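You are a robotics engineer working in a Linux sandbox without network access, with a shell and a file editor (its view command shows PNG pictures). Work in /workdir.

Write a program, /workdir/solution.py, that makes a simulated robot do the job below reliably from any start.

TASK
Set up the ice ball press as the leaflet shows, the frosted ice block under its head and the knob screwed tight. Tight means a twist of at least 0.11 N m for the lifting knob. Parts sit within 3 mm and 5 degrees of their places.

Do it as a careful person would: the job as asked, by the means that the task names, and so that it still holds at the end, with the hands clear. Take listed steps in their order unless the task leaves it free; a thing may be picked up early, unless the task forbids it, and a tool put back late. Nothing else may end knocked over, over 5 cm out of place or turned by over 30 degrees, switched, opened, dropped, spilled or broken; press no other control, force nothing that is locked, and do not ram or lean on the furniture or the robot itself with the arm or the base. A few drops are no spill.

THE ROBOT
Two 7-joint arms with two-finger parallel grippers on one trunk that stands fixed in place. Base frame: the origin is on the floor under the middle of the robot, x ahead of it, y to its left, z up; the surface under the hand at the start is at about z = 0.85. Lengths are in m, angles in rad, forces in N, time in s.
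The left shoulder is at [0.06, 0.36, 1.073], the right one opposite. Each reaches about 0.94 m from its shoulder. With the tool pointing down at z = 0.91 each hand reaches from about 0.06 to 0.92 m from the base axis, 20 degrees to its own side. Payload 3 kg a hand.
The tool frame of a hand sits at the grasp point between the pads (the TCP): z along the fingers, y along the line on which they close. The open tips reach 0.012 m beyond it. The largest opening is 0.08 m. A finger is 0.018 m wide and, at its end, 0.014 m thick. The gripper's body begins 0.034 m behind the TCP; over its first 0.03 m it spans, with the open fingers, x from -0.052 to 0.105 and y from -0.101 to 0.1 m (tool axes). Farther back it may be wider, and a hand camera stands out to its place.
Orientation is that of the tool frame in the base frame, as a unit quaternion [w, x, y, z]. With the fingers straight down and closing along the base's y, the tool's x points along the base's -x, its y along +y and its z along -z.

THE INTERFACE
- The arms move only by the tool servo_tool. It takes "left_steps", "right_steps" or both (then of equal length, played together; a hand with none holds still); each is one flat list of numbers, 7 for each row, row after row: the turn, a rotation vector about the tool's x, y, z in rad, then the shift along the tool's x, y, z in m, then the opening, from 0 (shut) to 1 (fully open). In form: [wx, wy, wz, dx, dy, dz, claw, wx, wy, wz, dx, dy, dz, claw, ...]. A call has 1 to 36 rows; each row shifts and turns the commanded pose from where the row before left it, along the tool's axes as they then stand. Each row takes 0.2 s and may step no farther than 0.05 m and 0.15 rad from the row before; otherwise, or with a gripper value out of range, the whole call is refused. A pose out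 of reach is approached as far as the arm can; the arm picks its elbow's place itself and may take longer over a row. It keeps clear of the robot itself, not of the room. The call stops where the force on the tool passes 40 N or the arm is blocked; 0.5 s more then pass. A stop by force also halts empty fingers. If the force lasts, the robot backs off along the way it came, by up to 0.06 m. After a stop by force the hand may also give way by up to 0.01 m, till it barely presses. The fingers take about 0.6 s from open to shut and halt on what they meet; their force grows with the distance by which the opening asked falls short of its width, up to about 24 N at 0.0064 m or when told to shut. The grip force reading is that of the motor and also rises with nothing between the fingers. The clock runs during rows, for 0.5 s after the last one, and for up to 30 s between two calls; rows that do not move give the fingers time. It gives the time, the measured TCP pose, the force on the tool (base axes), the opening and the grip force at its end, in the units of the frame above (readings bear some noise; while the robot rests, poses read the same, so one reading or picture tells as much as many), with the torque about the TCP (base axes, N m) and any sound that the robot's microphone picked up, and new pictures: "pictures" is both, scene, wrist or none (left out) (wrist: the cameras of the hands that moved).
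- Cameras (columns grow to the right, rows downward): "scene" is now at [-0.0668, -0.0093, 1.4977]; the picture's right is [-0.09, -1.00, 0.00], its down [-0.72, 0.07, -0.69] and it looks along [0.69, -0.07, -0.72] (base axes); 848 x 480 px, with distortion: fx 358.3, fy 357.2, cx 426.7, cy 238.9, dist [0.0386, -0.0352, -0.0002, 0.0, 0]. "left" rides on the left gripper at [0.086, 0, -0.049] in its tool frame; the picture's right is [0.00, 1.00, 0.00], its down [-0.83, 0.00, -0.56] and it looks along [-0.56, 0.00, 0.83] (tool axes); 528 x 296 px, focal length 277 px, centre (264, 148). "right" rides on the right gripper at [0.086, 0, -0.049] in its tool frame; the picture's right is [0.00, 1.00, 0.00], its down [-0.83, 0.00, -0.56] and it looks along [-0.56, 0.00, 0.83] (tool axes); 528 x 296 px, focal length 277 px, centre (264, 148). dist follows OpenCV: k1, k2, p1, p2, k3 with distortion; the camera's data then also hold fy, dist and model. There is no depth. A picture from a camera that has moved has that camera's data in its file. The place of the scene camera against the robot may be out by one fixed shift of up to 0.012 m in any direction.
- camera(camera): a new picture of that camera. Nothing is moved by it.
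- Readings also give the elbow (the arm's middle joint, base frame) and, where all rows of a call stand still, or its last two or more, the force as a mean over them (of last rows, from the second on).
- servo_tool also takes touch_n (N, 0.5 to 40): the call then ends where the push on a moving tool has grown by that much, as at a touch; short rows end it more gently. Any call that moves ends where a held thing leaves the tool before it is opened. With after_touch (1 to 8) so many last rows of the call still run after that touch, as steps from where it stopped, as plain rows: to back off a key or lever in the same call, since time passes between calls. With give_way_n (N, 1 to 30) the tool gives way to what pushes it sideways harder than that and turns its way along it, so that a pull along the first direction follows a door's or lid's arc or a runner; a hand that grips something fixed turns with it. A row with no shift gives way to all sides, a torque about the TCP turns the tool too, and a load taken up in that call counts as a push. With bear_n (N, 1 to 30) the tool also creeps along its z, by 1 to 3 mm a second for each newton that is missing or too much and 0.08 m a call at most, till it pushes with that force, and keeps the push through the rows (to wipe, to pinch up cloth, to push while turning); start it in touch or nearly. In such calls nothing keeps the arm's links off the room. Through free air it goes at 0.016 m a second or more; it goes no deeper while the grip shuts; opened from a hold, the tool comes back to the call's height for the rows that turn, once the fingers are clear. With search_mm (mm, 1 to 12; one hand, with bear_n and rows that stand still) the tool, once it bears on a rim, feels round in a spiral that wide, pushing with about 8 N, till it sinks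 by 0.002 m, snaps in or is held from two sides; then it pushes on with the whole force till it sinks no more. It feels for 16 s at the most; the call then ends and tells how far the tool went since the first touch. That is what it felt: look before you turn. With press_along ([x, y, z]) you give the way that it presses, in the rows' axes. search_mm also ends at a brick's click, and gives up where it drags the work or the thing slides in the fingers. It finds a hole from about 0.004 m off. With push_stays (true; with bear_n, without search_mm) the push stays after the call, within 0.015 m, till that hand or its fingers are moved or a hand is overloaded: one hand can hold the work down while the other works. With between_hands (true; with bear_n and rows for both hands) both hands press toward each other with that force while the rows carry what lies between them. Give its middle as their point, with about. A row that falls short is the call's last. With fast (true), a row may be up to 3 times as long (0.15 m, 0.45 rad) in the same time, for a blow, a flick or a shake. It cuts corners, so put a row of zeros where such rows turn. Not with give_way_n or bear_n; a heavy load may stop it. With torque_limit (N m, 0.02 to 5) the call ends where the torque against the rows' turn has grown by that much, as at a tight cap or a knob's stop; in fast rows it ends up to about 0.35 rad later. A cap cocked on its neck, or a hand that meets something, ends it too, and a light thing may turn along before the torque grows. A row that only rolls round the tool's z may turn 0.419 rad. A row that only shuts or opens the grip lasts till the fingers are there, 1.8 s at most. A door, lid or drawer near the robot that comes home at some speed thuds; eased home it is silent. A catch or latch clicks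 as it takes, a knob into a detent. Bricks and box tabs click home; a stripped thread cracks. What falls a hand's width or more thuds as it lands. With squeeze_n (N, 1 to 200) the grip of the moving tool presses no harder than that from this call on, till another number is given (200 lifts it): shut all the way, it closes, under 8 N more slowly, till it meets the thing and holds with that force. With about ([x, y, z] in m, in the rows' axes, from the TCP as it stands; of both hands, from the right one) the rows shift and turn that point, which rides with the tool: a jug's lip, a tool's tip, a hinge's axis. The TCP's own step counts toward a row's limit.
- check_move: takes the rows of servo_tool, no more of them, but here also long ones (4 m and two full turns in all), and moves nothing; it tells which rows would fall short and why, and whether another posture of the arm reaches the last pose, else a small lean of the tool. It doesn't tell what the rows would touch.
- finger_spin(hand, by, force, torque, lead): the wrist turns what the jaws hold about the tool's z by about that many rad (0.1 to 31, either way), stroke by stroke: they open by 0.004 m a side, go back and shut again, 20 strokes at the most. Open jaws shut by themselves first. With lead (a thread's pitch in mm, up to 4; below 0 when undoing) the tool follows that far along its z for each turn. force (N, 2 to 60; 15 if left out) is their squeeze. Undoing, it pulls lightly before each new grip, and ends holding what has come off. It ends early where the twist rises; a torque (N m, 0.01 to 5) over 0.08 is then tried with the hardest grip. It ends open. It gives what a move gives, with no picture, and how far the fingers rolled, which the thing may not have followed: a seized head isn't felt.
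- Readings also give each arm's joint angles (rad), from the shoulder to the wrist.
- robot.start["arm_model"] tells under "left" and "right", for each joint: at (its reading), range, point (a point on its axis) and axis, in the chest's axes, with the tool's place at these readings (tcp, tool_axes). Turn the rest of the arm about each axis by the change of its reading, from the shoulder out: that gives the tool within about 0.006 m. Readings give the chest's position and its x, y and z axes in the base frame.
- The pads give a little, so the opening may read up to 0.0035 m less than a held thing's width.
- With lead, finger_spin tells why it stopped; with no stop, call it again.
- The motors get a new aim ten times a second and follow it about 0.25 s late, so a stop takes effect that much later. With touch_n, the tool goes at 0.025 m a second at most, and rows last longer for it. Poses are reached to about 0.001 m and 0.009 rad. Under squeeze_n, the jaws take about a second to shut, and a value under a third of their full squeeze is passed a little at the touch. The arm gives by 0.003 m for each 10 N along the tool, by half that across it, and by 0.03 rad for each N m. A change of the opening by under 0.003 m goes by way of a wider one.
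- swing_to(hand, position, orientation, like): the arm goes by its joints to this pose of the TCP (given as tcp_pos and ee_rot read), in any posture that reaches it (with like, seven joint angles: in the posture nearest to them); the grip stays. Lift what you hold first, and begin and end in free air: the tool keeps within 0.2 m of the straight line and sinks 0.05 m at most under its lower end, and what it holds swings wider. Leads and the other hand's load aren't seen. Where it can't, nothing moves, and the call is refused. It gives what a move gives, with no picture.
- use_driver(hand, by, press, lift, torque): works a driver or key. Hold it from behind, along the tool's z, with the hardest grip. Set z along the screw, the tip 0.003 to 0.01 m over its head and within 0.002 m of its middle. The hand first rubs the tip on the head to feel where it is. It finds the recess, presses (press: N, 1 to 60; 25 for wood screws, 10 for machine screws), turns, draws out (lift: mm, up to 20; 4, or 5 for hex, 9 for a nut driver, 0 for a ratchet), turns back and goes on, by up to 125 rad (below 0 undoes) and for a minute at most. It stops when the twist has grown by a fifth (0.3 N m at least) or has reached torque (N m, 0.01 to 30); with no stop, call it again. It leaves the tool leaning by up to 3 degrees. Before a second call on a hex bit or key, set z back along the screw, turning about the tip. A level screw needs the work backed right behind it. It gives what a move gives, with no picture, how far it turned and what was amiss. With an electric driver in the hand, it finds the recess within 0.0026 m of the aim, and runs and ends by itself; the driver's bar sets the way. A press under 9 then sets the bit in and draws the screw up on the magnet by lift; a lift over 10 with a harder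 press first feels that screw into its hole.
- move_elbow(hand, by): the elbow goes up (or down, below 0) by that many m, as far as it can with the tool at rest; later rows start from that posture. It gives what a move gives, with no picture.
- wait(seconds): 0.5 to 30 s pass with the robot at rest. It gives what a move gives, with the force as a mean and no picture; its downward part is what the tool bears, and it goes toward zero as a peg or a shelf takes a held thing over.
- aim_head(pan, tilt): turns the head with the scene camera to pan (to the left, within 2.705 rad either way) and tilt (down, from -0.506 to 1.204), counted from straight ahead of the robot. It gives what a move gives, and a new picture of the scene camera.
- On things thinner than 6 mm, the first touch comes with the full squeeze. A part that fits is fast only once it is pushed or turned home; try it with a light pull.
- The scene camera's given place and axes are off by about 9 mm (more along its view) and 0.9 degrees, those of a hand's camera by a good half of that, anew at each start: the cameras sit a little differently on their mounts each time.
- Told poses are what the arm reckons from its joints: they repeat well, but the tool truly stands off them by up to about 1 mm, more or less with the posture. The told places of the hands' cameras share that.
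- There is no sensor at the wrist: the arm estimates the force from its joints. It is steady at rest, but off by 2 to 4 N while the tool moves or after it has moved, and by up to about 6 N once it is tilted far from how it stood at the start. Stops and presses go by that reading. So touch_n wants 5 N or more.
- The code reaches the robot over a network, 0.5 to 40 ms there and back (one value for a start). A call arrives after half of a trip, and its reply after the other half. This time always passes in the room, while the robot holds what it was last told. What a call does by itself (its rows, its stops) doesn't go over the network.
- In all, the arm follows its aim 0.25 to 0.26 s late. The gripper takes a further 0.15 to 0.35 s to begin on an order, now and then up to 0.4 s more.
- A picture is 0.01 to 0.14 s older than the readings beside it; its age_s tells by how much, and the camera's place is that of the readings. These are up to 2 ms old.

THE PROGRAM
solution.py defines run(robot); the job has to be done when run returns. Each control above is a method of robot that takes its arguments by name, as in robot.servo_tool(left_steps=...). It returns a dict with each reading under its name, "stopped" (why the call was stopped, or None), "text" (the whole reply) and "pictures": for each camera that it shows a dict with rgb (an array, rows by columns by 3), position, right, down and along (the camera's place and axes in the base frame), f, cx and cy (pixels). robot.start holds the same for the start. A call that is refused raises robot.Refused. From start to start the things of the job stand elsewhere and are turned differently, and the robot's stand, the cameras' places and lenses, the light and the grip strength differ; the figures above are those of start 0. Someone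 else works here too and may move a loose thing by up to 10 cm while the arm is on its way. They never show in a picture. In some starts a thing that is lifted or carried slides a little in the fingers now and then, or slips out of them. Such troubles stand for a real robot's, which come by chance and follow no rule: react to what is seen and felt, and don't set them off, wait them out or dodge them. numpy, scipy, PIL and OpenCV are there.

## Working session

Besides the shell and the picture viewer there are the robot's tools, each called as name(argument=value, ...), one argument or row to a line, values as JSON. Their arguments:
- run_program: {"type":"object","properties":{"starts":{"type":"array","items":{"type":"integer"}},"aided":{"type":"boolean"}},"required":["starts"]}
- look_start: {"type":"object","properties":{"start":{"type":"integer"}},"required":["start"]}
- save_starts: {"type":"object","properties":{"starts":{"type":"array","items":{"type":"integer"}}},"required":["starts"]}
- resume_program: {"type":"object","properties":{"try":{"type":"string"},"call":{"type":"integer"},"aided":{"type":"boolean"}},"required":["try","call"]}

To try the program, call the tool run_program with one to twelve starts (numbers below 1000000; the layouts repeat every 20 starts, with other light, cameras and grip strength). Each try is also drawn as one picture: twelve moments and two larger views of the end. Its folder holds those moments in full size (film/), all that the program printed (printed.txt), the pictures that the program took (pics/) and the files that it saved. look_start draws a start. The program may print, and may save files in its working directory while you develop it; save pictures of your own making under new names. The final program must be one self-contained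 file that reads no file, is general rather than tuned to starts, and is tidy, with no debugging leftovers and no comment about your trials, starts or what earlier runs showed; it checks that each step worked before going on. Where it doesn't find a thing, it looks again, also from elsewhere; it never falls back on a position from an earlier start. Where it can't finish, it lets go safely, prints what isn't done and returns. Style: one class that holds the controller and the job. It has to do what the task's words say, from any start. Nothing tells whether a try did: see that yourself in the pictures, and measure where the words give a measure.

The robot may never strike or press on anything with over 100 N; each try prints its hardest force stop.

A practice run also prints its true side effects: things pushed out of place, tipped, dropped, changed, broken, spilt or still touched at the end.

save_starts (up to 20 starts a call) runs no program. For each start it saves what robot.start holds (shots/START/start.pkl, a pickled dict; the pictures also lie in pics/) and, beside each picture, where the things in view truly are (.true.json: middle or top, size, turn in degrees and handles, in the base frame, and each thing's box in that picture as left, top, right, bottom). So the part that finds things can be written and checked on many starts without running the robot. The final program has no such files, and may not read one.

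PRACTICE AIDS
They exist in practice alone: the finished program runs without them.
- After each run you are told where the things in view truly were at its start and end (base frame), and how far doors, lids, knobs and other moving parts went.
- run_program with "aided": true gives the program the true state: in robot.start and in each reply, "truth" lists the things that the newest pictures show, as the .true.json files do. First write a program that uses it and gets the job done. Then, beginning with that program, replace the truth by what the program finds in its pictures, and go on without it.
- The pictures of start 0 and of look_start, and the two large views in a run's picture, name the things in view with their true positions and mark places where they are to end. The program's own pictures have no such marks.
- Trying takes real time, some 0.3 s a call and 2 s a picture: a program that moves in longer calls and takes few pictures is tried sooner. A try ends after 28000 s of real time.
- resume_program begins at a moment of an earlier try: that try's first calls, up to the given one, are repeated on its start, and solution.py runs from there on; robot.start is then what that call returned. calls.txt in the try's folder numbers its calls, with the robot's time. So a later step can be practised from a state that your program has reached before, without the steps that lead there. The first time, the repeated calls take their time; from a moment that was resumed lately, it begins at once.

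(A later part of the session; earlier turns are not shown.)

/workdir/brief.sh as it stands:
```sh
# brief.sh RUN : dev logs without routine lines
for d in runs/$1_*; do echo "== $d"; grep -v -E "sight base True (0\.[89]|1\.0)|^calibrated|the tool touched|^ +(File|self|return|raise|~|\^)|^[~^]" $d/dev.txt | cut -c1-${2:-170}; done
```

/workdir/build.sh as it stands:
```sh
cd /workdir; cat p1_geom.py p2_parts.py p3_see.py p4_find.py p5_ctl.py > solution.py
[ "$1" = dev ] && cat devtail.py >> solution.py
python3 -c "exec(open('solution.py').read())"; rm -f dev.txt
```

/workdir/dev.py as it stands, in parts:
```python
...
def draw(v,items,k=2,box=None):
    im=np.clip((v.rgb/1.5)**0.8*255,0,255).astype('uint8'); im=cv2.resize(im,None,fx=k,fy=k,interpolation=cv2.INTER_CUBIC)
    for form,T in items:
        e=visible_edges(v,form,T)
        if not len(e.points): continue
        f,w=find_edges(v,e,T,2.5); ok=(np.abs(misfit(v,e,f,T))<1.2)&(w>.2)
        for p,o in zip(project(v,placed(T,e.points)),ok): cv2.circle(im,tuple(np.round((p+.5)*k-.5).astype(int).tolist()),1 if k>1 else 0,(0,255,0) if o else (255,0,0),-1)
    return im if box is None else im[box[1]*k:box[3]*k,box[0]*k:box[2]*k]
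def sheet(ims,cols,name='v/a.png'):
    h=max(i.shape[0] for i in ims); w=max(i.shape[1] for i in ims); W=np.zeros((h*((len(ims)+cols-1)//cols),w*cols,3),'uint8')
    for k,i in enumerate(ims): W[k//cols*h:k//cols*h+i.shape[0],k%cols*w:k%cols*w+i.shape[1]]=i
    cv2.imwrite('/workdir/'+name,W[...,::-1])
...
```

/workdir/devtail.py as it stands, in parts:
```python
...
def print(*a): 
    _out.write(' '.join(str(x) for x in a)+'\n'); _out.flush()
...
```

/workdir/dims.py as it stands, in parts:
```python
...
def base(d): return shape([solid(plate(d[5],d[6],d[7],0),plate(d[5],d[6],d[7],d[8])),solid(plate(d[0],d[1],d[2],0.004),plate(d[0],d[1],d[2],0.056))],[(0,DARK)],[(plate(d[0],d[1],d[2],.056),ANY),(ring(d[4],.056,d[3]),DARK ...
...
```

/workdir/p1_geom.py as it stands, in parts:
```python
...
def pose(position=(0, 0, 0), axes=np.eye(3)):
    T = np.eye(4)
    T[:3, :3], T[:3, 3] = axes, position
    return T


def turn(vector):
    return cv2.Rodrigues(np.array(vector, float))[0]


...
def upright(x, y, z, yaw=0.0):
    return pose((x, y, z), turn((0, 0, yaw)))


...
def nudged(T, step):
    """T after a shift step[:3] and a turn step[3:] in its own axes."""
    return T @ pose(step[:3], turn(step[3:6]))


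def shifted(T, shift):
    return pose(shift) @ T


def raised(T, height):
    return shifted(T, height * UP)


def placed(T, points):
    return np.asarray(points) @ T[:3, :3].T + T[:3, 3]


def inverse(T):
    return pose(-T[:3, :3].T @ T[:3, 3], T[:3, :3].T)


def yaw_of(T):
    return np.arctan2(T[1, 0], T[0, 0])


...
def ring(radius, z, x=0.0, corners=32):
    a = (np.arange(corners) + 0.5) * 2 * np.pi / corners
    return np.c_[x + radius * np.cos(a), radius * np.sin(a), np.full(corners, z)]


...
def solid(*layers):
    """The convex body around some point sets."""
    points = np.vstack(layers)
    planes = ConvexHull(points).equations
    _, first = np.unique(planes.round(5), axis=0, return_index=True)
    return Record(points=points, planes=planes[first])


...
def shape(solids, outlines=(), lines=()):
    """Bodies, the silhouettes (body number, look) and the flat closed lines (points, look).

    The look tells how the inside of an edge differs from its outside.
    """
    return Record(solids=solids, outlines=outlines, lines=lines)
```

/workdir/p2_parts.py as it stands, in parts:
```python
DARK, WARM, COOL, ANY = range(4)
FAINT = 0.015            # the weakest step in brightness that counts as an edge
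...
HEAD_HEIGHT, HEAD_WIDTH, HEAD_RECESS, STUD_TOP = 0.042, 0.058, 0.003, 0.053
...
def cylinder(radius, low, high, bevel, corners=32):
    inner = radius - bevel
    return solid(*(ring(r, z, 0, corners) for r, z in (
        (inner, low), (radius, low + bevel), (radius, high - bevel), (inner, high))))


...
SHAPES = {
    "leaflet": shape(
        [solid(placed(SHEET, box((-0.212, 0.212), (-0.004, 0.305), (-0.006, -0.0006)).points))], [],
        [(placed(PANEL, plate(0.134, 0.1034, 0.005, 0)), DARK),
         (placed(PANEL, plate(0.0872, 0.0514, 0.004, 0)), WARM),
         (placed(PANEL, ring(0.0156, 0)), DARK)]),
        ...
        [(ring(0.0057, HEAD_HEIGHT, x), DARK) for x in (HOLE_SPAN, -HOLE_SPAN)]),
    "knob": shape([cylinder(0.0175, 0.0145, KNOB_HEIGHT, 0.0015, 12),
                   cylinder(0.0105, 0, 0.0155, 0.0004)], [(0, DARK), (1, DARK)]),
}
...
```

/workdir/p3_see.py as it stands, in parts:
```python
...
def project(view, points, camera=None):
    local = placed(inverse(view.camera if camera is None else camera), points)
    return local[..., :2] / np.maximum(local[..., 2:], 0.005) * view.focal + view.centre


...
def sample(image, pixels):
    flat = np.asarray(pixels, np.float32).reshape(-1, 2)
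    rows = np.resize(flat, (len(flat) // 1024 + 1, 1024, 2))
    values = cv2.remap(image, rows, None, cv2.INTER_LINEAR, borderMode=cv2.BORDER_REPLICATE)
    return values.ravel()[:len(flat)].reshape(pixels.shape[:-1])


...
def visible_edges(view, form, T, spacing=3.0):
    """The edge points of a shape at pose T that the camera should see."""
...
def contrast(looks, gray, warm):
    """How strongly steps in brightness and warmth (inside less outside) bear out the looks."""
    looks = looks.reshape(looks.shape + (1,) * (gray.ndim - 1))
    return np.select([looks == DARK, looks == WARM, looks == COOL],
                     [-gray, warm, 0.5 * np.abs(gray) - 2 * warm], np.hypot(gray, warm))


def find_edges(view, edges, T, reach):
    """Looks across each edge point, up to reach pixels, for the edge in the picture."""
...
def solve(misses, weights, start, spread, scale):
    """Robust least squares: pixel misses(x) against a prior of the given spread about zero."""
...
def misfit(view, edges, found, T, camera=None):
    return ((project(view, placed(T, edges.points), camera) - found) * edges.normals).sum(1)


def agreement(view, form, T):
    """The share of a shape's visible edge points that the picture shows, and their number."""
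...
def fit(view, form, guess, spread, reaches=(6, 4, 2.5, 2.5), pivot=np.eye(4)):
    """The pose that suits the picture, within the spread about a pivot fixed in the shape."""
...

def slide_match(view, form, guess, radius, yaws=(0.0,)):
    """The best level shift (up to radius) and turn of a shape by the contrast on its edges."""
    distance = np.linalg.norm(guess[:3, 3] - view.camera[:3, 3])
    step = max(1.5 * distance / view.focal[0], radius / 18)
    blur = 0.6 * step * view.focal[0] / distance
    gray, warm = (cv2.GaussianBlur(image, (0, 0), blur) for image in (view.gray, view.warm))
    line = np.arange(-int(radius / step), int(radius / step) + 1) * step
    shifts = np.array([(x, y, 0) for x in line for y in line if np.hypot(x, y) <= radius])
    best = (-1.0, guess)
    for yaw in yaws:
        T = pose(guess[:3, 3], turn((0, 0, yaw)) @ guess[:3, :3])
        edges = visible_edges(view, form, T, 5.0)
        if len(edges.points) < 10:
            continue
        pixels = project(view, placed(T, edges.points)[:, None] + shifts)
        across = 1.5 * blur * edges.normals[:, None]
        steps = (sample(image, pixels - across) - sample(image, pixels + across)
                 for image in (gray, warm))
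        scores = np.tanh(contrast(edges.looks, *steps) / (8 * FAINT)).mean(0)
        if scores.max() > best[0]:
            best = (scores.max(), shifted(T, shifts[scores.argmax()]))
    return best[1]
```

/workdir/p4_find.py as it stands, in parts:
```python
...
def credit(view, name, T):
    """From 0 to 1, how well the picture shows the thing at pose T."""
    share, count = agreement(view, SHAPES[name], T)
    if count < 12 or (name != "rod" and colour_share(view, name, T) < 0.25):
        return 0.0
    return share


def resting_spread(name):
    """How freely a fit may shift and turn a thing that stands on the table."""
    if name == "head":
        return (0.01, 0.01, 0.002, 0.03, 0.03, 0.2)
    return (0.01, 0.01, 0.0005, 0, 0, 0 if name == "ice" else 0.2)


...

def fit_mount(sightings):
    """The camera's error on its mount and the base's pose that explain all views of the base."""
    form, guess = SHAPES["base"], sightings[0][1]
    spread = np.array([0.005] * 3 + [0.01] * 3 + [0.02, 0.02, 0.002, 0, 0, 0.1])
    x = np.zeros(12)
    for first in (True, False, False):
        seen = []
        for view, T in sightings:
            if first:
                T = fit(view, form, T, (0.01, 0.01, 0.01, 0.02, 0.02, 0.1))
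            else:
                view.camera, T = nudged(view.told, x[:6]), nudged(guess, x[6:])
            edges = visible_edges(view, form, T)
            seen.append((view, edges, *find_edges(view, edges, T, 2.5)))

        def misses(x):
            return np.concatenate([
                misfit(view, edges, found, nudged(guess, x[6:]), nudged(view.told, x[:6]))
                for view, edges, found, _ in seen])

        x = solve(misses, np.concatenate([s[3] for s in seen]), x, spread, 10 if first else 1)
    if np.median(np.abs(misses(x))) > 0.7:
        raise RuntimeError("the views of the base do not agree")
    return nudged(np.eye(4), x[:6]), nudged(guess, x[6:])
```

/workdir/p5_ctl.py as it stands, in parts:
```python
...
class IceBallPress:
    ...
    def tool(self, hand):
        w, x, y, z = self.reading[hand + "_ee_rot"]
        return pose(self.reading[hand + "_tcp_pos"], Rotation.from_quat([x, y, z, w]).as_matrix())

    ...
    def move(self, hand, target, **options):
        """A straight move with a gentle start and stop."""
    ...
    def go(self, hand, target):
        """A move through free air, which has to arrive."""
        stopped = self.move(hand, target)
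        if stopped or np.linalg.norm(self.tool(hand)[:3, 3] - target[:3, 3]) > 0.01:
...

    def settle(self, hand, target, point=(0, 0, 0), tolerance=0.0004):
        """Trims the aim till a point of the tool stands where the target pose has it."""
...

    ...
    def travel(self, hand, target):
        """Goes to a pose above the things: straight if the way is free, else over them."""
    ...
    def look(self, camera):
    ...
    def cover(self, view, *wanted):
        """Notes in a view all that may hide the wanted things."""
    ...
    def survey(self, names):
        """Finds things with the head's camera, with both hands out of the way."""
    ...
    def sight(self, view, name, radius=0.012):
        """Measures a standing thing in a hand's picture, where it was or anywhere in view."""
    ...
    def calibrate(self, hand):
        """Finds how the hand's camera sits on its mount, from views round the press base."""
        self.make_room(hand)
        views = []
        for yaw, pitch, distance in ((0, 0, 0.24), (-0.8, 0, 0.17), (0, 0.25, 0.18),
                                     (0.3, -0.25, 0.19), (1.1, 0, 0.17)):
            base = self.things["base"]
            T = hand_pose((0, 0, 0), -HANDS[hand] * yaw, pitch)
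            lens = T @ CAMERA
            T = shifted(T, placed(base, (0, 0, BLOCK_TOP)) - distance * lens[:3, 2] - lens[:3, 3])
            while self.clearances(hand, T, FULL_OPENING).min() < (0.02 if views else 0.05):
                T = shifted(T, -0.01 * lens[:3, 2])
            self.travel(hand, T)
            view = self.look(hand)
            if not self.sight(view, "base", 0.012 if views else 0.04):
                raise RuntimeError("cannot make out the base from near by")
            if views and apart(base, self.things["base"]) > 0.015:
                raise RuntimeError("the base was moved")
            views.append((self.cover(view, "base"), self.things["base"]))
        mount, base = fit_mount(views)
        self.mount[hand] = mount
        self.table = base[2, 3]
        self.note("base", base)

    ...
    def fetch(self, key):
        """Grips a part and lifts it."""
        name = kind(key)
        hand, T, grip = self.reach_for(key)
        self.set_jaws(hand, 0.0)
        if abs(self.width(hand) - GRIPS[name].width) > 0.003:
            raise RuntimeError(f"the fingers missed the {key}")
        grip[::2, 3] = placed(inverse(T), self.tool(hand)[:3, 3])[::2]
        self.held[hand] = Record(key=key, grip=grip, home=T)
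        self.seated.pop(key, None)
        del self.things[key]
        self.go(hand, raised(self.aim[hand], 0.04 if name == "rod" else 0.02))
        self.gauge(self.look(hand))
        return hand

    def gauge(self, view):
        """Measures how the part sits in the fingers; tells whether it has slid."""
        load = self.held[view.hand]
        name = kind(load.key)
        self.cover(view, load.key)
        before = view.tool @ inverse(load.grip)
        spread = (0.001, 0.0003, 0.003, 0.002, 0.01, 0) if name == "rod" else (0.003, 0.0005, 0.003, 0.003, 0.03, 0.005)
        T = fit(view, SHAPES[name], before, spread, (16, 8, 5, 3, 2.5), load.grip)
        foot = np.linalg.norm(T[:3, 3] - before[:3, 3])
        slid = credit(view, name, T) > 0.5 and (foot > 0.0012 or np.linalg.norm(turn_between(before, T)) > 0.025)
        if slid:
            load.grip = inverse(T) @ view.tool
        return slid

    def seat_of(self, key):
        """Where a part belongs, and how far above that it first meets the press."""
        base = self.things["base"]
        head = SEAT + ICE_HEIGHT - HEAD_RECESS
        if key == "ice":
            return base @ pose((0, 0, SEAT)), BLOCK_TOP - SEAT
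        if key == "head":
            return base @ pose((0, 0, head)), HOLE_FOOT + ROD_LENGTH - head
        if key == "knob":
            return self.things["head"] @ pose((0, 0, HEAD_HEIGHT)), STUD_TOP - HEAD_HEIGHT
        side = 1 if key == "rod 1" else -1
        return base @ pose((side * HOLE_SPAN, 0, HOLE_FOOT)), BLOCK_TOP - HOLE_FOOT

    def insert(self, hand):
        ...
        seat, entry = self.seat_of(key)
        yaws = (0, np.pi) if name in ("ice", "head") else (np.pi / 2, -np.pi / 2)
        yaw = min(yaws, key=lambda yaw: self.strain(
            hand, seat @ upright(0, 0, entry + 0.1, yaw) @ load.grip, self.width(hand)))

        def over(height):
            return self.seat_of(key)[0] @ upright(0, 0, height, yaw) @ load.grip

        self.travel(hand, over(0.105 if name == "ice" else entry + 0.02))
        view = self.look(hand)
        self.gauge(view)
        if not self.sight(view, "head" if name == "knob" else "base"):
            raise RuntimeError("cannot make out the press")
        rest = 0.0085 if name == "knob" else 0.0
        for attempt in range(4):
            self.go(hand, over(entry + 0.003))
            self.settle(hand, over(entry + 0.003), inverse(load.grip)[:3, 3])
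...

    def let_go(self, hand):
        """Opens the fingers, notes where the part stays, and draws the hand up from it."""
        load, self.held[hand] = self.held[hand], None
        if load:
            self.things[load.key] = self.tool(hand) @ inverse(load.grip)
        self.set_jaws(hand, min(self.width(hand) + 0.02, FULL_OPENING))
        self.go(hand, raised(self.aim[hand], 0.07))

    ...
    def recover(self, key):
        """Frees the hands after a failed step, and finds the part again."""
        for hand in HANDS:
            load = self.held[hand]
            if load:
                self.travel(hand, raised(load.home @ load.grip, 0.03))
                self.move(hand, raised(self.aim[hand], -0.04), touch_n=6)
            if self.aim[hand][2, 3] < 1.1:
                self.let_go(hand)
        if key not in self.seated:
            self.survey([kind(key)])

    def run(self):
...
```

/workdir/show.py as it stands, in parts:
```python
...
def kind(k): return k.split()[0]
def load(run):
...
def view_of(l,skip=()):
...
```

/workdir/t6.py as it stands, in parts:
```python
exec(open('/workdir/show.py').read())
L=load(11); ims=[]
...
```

```bash
cd /workdir && sed -i 's|^    run=sorted.*|    run=sorted(glob.glob("/workdir/runs/*"))[-1] if run=="last" else glob.glob("/workdir/runs/%03d_start%s"%(int(str(run).split(":")[0]),(str(run)+":*").split(":")[1]))[0]|' show.py && cat > t7.py <<'E'
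exec(open('/workdir/show.py').read())
ims=[]
for r,idx in (('12:0',(13,14,18,19)),('12:1',(13,14,18,19)),('12:3',(14,19,20)),('12:4',(19,20,21))):
    L=load(r)
    for i in idx:
        l=L[i]; v=view_of(l,[n for n,_ in l['fits']])
        im=draw(v,[(SHAPES[kind(n)],T) for n,T in l['fits'][:1]],3,(224,85,304,225)).copy()
        cv2.putText(im,f"{r} {i}",(3,12),0,.45,(255,255,0)); ims.append(im)
sheet(ims,7)
E
python3 t7.py; sh brief.sh 012 | sed -n '151,200p'
```

```text
#38 l sight head True 1.00 err [0.7, 0.5, 0.2] 0.2 tilt 0.5/0
knob height 8.5
None 20.246
None 15.708
  [187 finger_spin t=379.7] ['stopped: the twist at the wrist rose to the torque asked for']
the twist at the wrist rose to the torque asked for 1.641
knob confirm 0.97 [-1.6 -1.2  2. ] [ 0.3 -0.1 -4. ]
head confirm 0.96 [-1.1 -0.8 -0.2] [ 0.  -0.2 -1.6]
== runs/012_start5
#11 l sight holder True 1.00 err [0.6, -0.0, 0.5] 0.1 tilt 0.0/0
#13 l gauge rod 1 0.85 SLID err [1.2, 0.0, -1.1] 0.0 tilt 0.3/0 true in tool [-0.3, -0.2, 40.5] tilt 0
#14 l gauge rod 1 0.99 SLID err [2.3, -0.3, -3.6] 0.0 tilt 0.3/0 true in tool [-0.5, 0.4, 40.1] tilt 0
rod 1 height 20.2
#15 l gauge rod 1 0.81  err [3.6, -0.3, -3.7] 0.0 tilt 0.3/1 true in tool [0.8, 0.4, 40.0] tilt 1
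rod 1 height 20.0
  [68 servo_tool t=96.6] ['the left tool went since the first touch: [0.0009, -0.0001, -0.0027]']
rod 1 searched 16.8
#16 l gauge rod 1 0.96  err [3.9, 0.5, -6.9] 0.0 tilt 0.2/2 true in tool [1.2, -0.3, 36.8] tilt 2
rod 1 height 16.9
  [77 servo_tool t=120.1] ['the left tool went since the first touch: [0.0012, 0.0001, -0.0029]']
rod 1 searched 13.9
#17 l gauge rod 1 0.89  err [5.6, -0.1, -9.7] 0.0 tilt 0.1/4 true in tool [2.9, 0.3, 34.0] tilt 4
rod 1 height 13.8
  [84 servo_tool t=142.2] ['the left tool went since the first touch: [0.0011, -0.0004, -0.0029]']
rod 1 searched 10.3
#18 l gauge rod 1 0.91 SLID err [4.2, -0.2, -13.3] 0.0 tilt 0.5/5 true in tool [3.0, 0.4, 30.4] tilt 5
the rod 1 does not go in
RECOVER rod 1 [([0.459, -0.024, 0.961], 5), ([0.533, 0.193, 0.913], 0)]
#22 l sight rod False 0.00 err [-84.2, -92.1, 49.5] 0.0 tilt 0.0/90
the rod 1 is no longer between the fingers
RECOVER rod 1 [([0.525, 0.108, 0.855], 90), ([0.533, 0.193, 0.913], 0)]
#27 l sight rod False 0.00 err [-78.4, -314.7, 49.6] 0.0 tilt 0.0/90
the rod 1 is no longer between the fingers
RECOVER rod 1 [([0.525, 0.108, 0.855], 90), ([0.533, 0.193, 0.913], 0)]
#32 l sight rod False 0.00 err [-86.2, -139.1, 49.5] 0.0 tilt 0.0/90
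the rod 1 is no longer between the fingers
RECOVER rod 1 [([0.525, 0.108, 0.855], 90), ([0.533, 0.193, 0.913], 0)]
```

View /workdir/v/a.png

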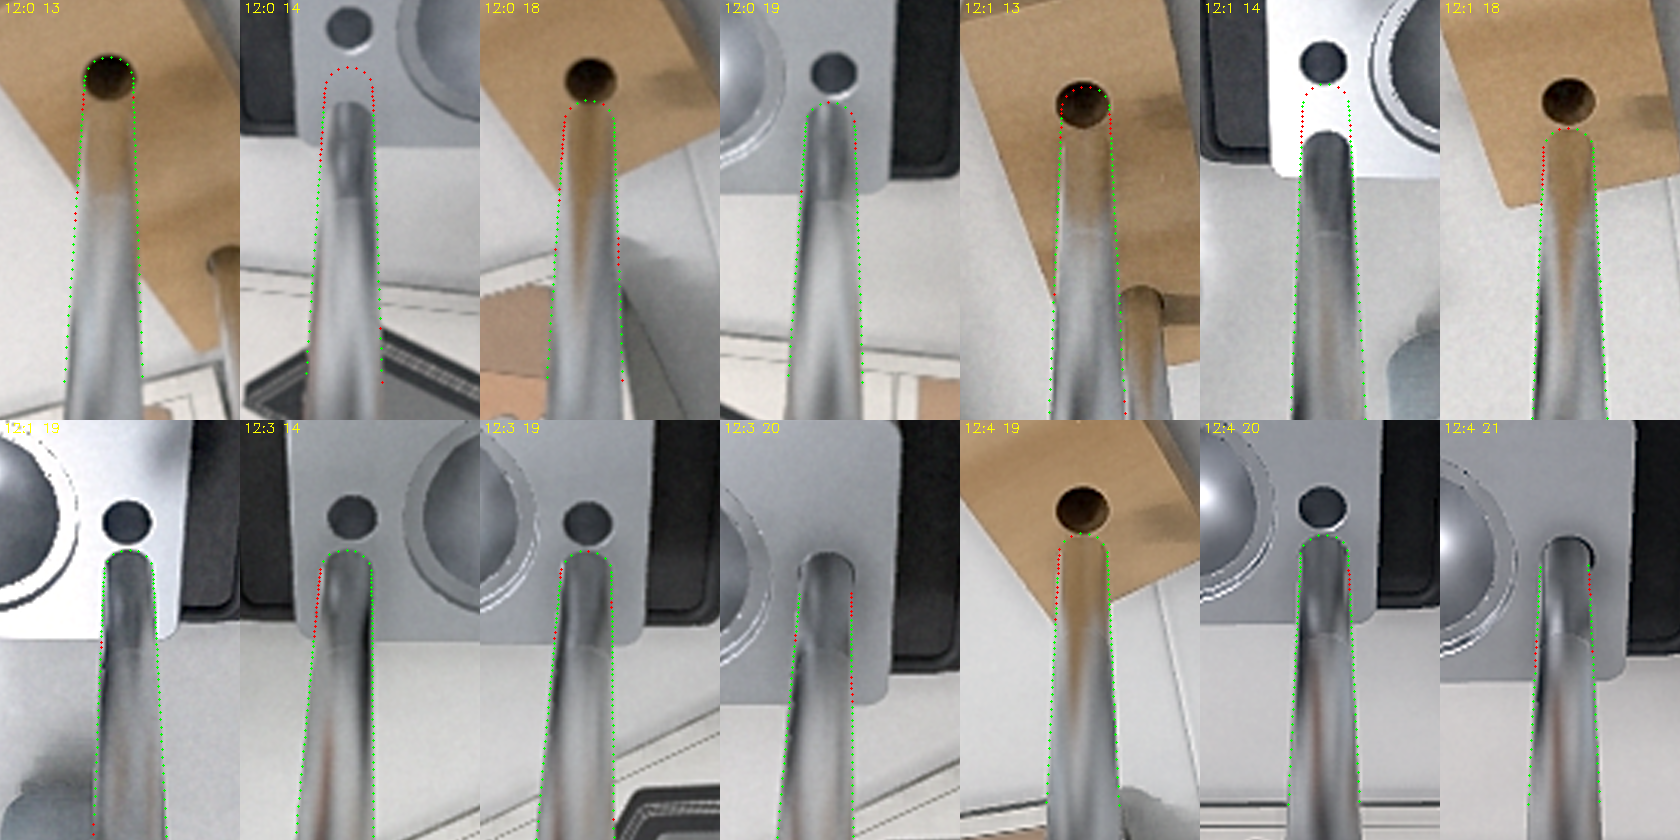

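```bash
cd /workdir
cat > t7.py <<'E'
exec(open('/workdir/show.py').read())
ims=[]
for r,idx in (('12:1',(32,33,35,37)),('12:4',(35,36,38,39))):
    L=load(r)
    for i in idx:
        l=L[i]; v=view_of(l,['knob'])
        T=l['things'].get('knob'); 
        if l['fits']: T=[t for n,t in l['fits'] if n=='knob'][0]
        c=project(v,placed(T,(0,0,.015))).astype(int); c[1]=min(c[1],296-50)
        im=draw(v,[(SHAPES['knob'],T)],3,(c[0]-65,c[1]-50,c[0]+65,c[1]+50)).copy()
        im=(255*(im/255.)**0.55).astype('uint8')
        cv2.putText(im,f"{r} {i}",(3,12),0,.45,(255,255,0)); ims.append(im)
sheet(ims,4)
E
python3 t7.py
```

```text
(no output)
```

View /workdir/v/a.png

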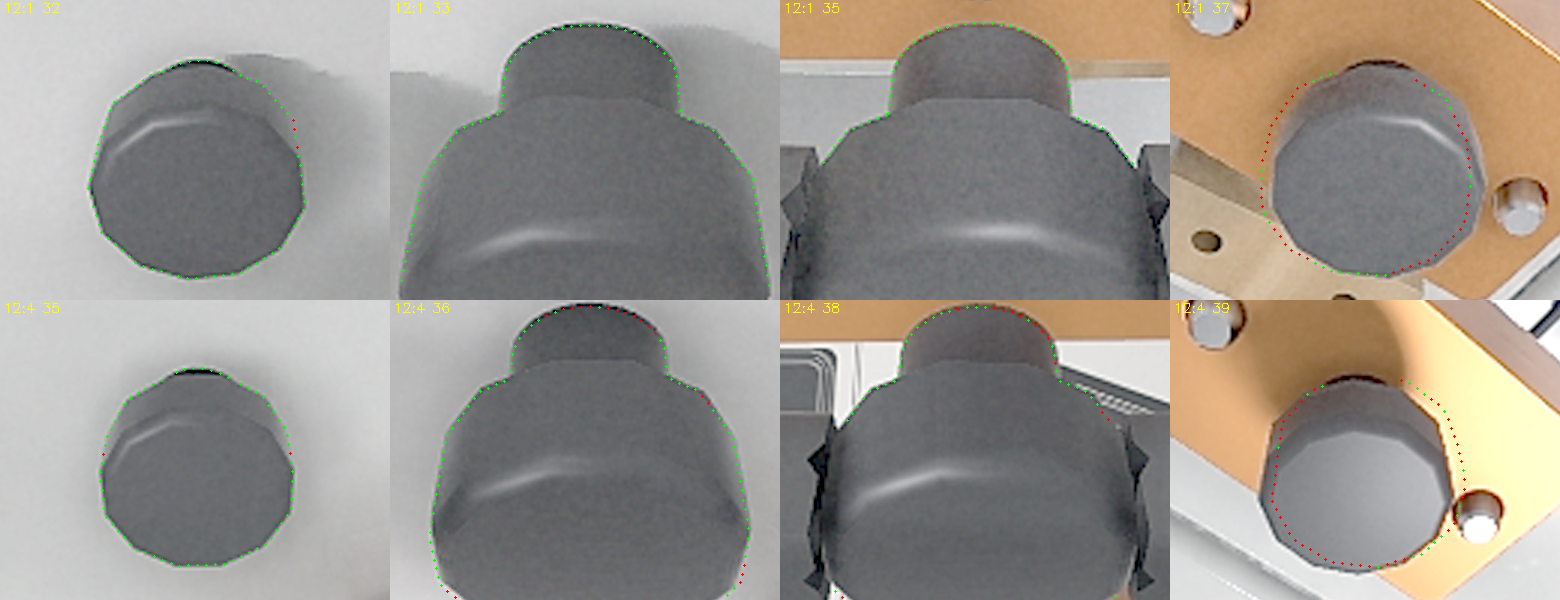

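```bash
cd /workdir && cat > t8.py <<'E'
exec(open('/workdir/show.py').read())
from scipy.optimize import least_squares
sets=[('12:1',(32,33)),('12:4',(34,35,36)),('11:1',(31,32))]
def form(p): 
    R,zb,b,r,b2,b3=p
    return shape([solid(ring(R-b3,zb,0,12),ring(R,zb+b3,0,12),ring(R,.03-b,0,12),ring(R-b,.03,0,12)),cylinder(r,0,zb+.001,b2)],[(0,DARK),(1,DARK)])
data=[]
for r,idx in sets:
    L=load(r); vs=[view_of(L[i],['knob']) for i in idx]; l=L[idx[-2]]
    T=[t for n,t in l['fits']][0]; tr=[t for t in l['truth'] if t['name']=='lifting knob'][0]['centre']
    data.append((vs,T,tr))
def total(p,show=False):
    f=form(p); c=0;n=0
    for vs,T,tr in data:
        x=np.zeros(6)
        for it in range(2):
            seen=[]
            for v in vs:
                e=visible_edges(v,f,nudged(T,x),2.); seen.append((v,e,*find_edges(v,e,nudged(T,x),3)))
            m=lambda x:np.concatenate([misfit(v,e,fo,nudged(T,x)) for v,e,fo,w in seen]); w=np.concatenate([s[3] for s in seen])
            x=solve(m,w,x,np.array([.01,.01,.0002,0,0,.1]),1.)
        r=m(x); c+=np.sum(w*np.log1p((r/.5)**2)); n+=w.sum()
        if show: print(np.round((placed(nudged(T,x),(0,0,.015))-tr)*1000,1),np.median(abs(r)).round(2))
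    return c/n
p=np.array([.0175,.0145,.0015,.0105,.0004,.0015]); best=total(p,True); print(best)
for step in (.0005,.00025):
  for rep in range(3):
    for k in range(6):
        for s in (1,-1):
            q=p.copy(); q[k]+=s*step
            if q[k]<=0: continue
            c=total(q)
            if c<best: best,p=c,q
  print(p*1000,best)
total(p,True)
E
time python3 t8.py
```

```text
[-2.  -0.5  0.2] 0.29
[-1.   0.2  0.4] 0.36
[-1.7 -0.4 -0. ] 0.37
0.5129287825194975
[17.5 14.5  1.  10.5  0.4  1.5] 0.40766192302541554
[17.5  14.75  0.75 10.5   0.4   1.5 ] 0.37397174117433607
[-2.1 -0.5  0. ] 0.22
[-1.1  0.2  0.2] 0.24
[-1.9 -0.4 -0.2] 0.23
real	0m4.424s
user	0m4.423s
sys	0m0.108s
```

```bash
cd /workdir && sed -i 's|"knob": shape(\[cylinder(0.0175, 0.0145, KNOB_HEIGHT, 0.0015, 12),|"knob": shape([cylinder(0.0175, 0.015, KNOB_HEIGHT, 0.001, 12),|; s|cylinder(0.0105, 0, 0.0155, 0.0004)\], \[(0, DARK), (1, DARK)\]),|cylinder(0.0105, 0, 0.016, 0.0004)], [(0, DARK), (1, DARK)]),|' p2_parts.py && cat > t9.py <<'E'
exec(open('/workdir/show.py').read())
for r in ('12:1','12:4','12:0','12:3'):
    L=load(r); mounts={}
    for l in L:
        if l['hand']!='scene' and 'camera' in l: mounts[l['hand']]=inverse(l['told'])@l['camera']
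    print(r,{h:(m[:3,3]*1000).round(1) for h,m in mounts.items()})
    for name,tn in (('knob','lifting knob'),('ice','frosted ice block')):
      out=[]
      for i,l in enumerate(L[:35]):
        if l['hand']=='scene' or not l['truth']: continue
        tr=[t for t in l['truth'] if t['name']==tn]
        if not tr or tr[0]['centre'][2]>.873: continue
        v=view_of(l,[name]); v.camera=v.told@mounts[l['hand']]
        T0=upright(*tr[0]['centre'][:2],.85,np.radians(tr[0]['yaw']+15))
        T=fit(v,SHAPES[name],T0,(.01,.01,.0001,0,0,.1*(name=='knob')))
        sh,n=agreement(v,SHAPES[name],T)
        if sh>.85 and n>30:
            d=T0[:3,3]-v.camera[:3,3]; u=d[:2]/np.linalg.norm(d[:2]); e=(T-T0)[:2,3]*1000
            out.append('%d%s %s az%d rad%.1f'%(i,l['hand'][0],e.round(1),np.degrees(np.arctan2(u[1],u[0])),e@u))
      print('  ',name,'; '.join(out[::max(1,len(out)//7)]))
E
python3 t9.py
```

```text
12:1 {'left': array([-1.4, -1.6, -0.8]), 'right': array([1.9, 1.3, 8.9])}
   knob 1l [-0.4  0.7] az-65 rad-0.8; 4l [-0.2  0.5] az-78 rad-0.6; 5l [-0.2  0.8] az-103 rad-0.8; 6r [-1.  1.] az-77 rad-1.2; 7r [-0.7  1.5] az-98 rad-1.4; 14l [-0.7  0.4] az-104 rad-0.2; 15l [-0.6  0.6] az-104 rad-0.5; 19l [-0.4  0.1] az-119 rad0.1; 20l [-0.6  0.4] az-119 rad-0.0; 21l [-0.3  0.3] az-120 rad-0.1; 32r [-1.9 -0.4] az7 rad-1.9; 33r [-2.  -0.5] az16 rad-2.1
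   ice 1l [ 0.3 -0.5] az-40 rad0.5; 3l [ 0.6 -0.3] az-63 rad0.6; 4l [ 0.5 -0.9] az-52 rad1.0; 6r [-1.2 -0. ] az-48 rad-0.8; 8r [-0.8 -0.4] az-63 rad-0.0; 9r [-1.6 -0.1] az-38 rad-1.2; 21l [-0.2 -1.2] az-94 rad1.3; 22r [-0.6 -0.7] az14 rad-0.7; 23r [-0.6 -0.6] az14 rad-0.7
12:4 {'left': array([ 0.5,  2.7, -3.9]), 'right': array([-6.8,  6.3,  4.1])}
   knob 1l [-0.7 -0.7] az71 rad-0.8; 6r [-0.3 -0.9] az77 rad-0.9; 10r [ 0.6 -1.4] az103 rad-1.5; 12l [0.2 0.4] az-83 rad-0.3; 14l [0.2 0.2] az-82 rad-0.2; 24l [0.4 0.5] az-136 rad-0.7; 33r [ 0.6 -1.4] az114 rad-1.6
   ice 1l [-0.2  0.7] az41 rad0.3; 4l [-0.1  0.7] az29 rad0.3; 8r [0.2 0.2] az70 rad0.2; 11l [0.3 0.9] az-50 rad-0.5; 14l [0.6 0.6] az-49 rad-0.1; 17l [0.8 0.7] az-74 rad-0.5; 20l [0.2 0.5] az46 rad0.5; 23l [0.2 0.8] az-74 rad-0.7
12:0 {'left': array([1.7, 4.6, 0.7]), 'right': array([0., 0., 0.])}
   knob 1l [-0.8 -0.8] az-70 rad0.5; 3l [-0.6 -0.7] az-95 rad0.7; 4l [-0.6 -0.2] az-69 rad0.0
   ice 2l [-0.   0.4] az103 rad0.4; 10r [-1.  -9.5] az106 rad-8.8; 22l [ 0.3 -1. ] az103 rad-1.1
12:3 {'left': array([ 3.1, -1.1,  6.1]), 'right': array([0., 0., 0.])}
   knob 1l [-1.1 -0.3] az43 rad-1.1; 3l [-0.9 -0.3] az59 rad-0.7; 6r [0.6 2.2] az44 rad2.0; 9r [-0.5  2.4] az50 rad1.5; 16l [-0.4 -0.1] az-21 rad-0.4; 18l [-0.2 -0.2] az-21 rad-0.2; 20l [-0.9 -0.5] az45 rad-1.0; 22l [-0.9 -0.4] az45 rad-0.9; 26l [-0.3 -0.2] az-21 rad-0.2; 31l [-0.5 -0.3] az-21 rad-0.4
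   ice 1l [ 0.9 -0.6] az-57 rad1.0; 3l [ 0.5 -0.3] az-77 rad0.4; 4l [ 0.9 -0.9] az-63 rad1.2; 5l [ 0.5 -0.8] az-84 rad0.8; 14l [ 0.7 -1. ] az-70 rad1.2; 19l [ 0.6 -1. ] az-82 rad1.0; 20l [ 0.9 -0.9] az-82 rad1.0; 21l [ 0.8 -0.8] az-82 rad0.9; 22l [ 0.8 -0.6] az-82 rad0.7; 23l [ 1. -1.] az-82 rad1.1
```

```bash
cd /workdir && python3 - <<'E'
s=open('p3_see.py').read()
i=s.index('def slide_match(')
s=s[:i]+'''def best_match(view, form, poses, shifts, blur):
    """The pose and shift, out of all their pairs, with the most contrast on the shape's edges."""
    gray, warm = (cv2.GaussianBlur(image, (0, 0), blur) for image in (view.gray, view.warm))
    best = (-1.0, poses[0])
    for T in poses:
        edges = visible_edges(view, form, T, 5.0)
        if len(edges.points) < 10:
            continue
        pixels = project(view, placed(T, edges.points)[:, None] + shifts)
        across = 1.5 * blur * edges.normals[:, None]
        steps = (sample(image, pixels - across) - sample(image, pixels + across)
                 for image in (gray, warm))
        scores = np.tanh(contrast(edges.looks, *steps) / (8 * FAINT)).mean(0)
        if scores.max() > best[0]:
            best = (scores.max(), shifted(T, shifts[scores.argmax()]))
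    return best[1]


def slide_match(view, form, guess, radius, yaws=(0.0,)):
    """The best level shift (up to radius) and turn of a shape."""
    distance = np.linalg.norm(guess[:3, 3] - view.camera[:3, 3])
    step = max(1.5 * distance / view.focal[0], radius / 18)
    line = np.arange(-int(radius / step), int(radius / step) + 1) * step
    shifts = np.array([(x, y, 0) for x in line for y in line if np.hypot(x, y) <= radius])
    poses = [pose(guess[:3, 3], turn((0, 0, yaw)) @ guess[:3, :3]) for yaw in yaws]
    return best_match(view, form, poses, shifts, 0.6 * step * view.focal[0] / distance)
'''
open('p3_see.py','w').write(s)

s=open('p4_find.py').read()
s=s.replace("return (0.01, 0.01, 0.0005, 0, 0, 0 if name == \"ice\" else 0.2)","return (0.01, 0.01, 0, 0, 0, 0 if name == \"ice\" else 0.2)")
s=s.replace("def fit_mount(sightings):","def fit_mount(sightings, height_spread):").replace("[0.02, 0.02, 0.002, 0, 0, 0.1]","[0.02, 0.02, height_spread, 0, 0, 0.1]")
s+='''

def foot_credit(view, name, T):
    """How well the picture bears out the edges round the foot of a held part."""
    edges = visible_edges(view, SHAPES[name], T, 1.5)
    found, weight = find_edges(view, edges, T, 2.5)
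    good = (np.abs(misfit(view, edges, found, T)) < 1.2) & (weight > 0.2)
    low = edges.points[:, 2] < 0.0012
    return good[low].mean() if low.sum() > 4 else 0.0


def in_fingers(view, name, grip, height_known):
    """The pose of a held part that has slid along the fingers or swung between them."""
    form, before = SHAPES[name], view.tool @ inverse(grip)
    swings = np.arange(-0.2, 0.21, 0.01 if name == "rod" else 0.04)
    slides = [0.0] if height_known else np.arange(-0.006, 0.0141, 0.0007)
    sideways = [0.0] if name == "rod" else np.arange(-0.006, 0.0061, 0.0007)
    if name == "rod" and not height_known:
        swings = [0.0]
    poses = [nudged(view.tool, (0, 0, 0, 0, swing, 0)) @ inverse(grip) for swing in swings]
    shifts = np.array([(x, 0, z) for x in sideways for z in slides]) @ view.tool[:3, :3].T
    T = best_match(view, form, poses, shifts, 1.0)
    spread = (0 if name == "rod" else 0.001, 0.0003, 0 if height_known else 0.001, 0.002, 0.01, 0)
    return fit(view, form, T, spread, (3, 2.5), inverse(T) @ view.tool)
'''
open('p4_find.py','w').write(s)

s=open('p5_ctl.py').read()
i=s.index('    def gauge('); j=s.index('    def seat_of(')
s=s[:i]+'''    def gauge(self, view, height_known=False):
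        """Measures how the part sits in the fingers; tells whether it has slid."""
        load = self.held[view.hand]
        name = kind(load.key)
        self.cover(view, load.key)
        before = view.tool @ inverse(load.grip)
        spread = (0, 0.0003, 0, 0.002, 0.005, 0) if name == "rod" else (0.0007, 0.0005, 0, 0, 0, 0.005)
        T = fit(view, SHAPES[name], before, spread, (3, 2.5), load.grip)
        merit = foot_credit(view, name, T) + credit(view, name, T)
        other = in_fingers(view, name, load.grip, height_known)
        slid = foot_credit(view, name, other) + credit(view, name, other) > max(merit + 0.25, 1.3)
        print("   merit", round(foot_credit(view, name, T), 2), round(credit(view, name, T), 2), "other", round(foot_credit(view, name, other), 2), round(credit(view, name, other), 2), "foot moved", np.round((inverse(view.tool) @ (T - before))[:3, 3] * 1000, 1))
        if slid or merit > 1.3:
            load.grip = inverse(other if slid else T) @ view.tool
        return slid

'''+s[j:]
s=s.replace('''        self.go(hand, raised(self.aim[hand], 0.04 if name == "rod" else 0.02))
        self.gauge(self.look(hand))
''','''        self.go(hand, raised(self.aim[hand], 0.04 if name == "rod" else 0.02))
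''')
i=s.index('        self.travel(hand, over(0.105 if'); j=s.index('    def let_go(')
s=s[:i]+'''        def lower():
            self.move(hand, raised(self.aim[hand], -entry - 0.012), touch_n=6)
            return (self.tool(hand) @ inverse(load.grip))[2, 3] - self.seat_of(key)[0][2, 3]

        self.travel(hand, over(0.105 if name == "ice" else entry + 0.028))
        view = self.look(hand)
        if not self.sight(view, "head" if name == "knob" else "base"):
            raise RuntimeError("cannot make out the press")
        self.gauge(view)
        rest = 0.0085 if name == "knob" else 0.0
        for attempt, probe in enumerate((0, 0, 0.002, -0.002, 0.004, -0.004)):
            target = nudged(over(entry + 0.004), (probe, 0, 0, 0, 0, 0))
            self.go(hand, target)
            self.settle(hand, target, inverse(load.grip)[:3, 3])
            height = lower()
            print(key, "height", round(height * 1000, 1))
            if height < (rest + 0.0013 if name != "rod" else 0.01):
                return
            if name == "rod":
                load.grip = raised(load.grip, height - entry)
            self.go(hand, raised(self.aim[hand], 0.02))
            self.gauge(self.look(hand), name == "rod")
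        raise RuntimeError(f"the {key} does not go in")

'''+s[j:]
s=s.replace('''            return self.things["head"] @ pose((0, 0, HEAD_HEIGHT)), STUD_TOP - HEAD_HEIGHT
''','''            x, y, _ = placed(self.things["head"], (0, 0, HEAD_HEIGHT))
            seat = upright(x, y, base[2, 3] + head + HEAD_HEIGHT, yaw_of(base))
            return seat, STUD_TOP - HEAD_HEIGHT
''')
s=s.replace("fit_mount(views)","fit_mount(views, 0.001 if hand == \"left\" else 0)")
s=s.replace('''        if key not in self.seated:
            self.survey([kind(key)])
''','''        if key not in self.things:
            if kind(key) == "rod":
                raise SystemError("rod lost")
            self.survey([kind(key)])
''')
open('p5_ctl.py','w').write(s)
E
sh build.sh dev
```

```text
(no output)
```

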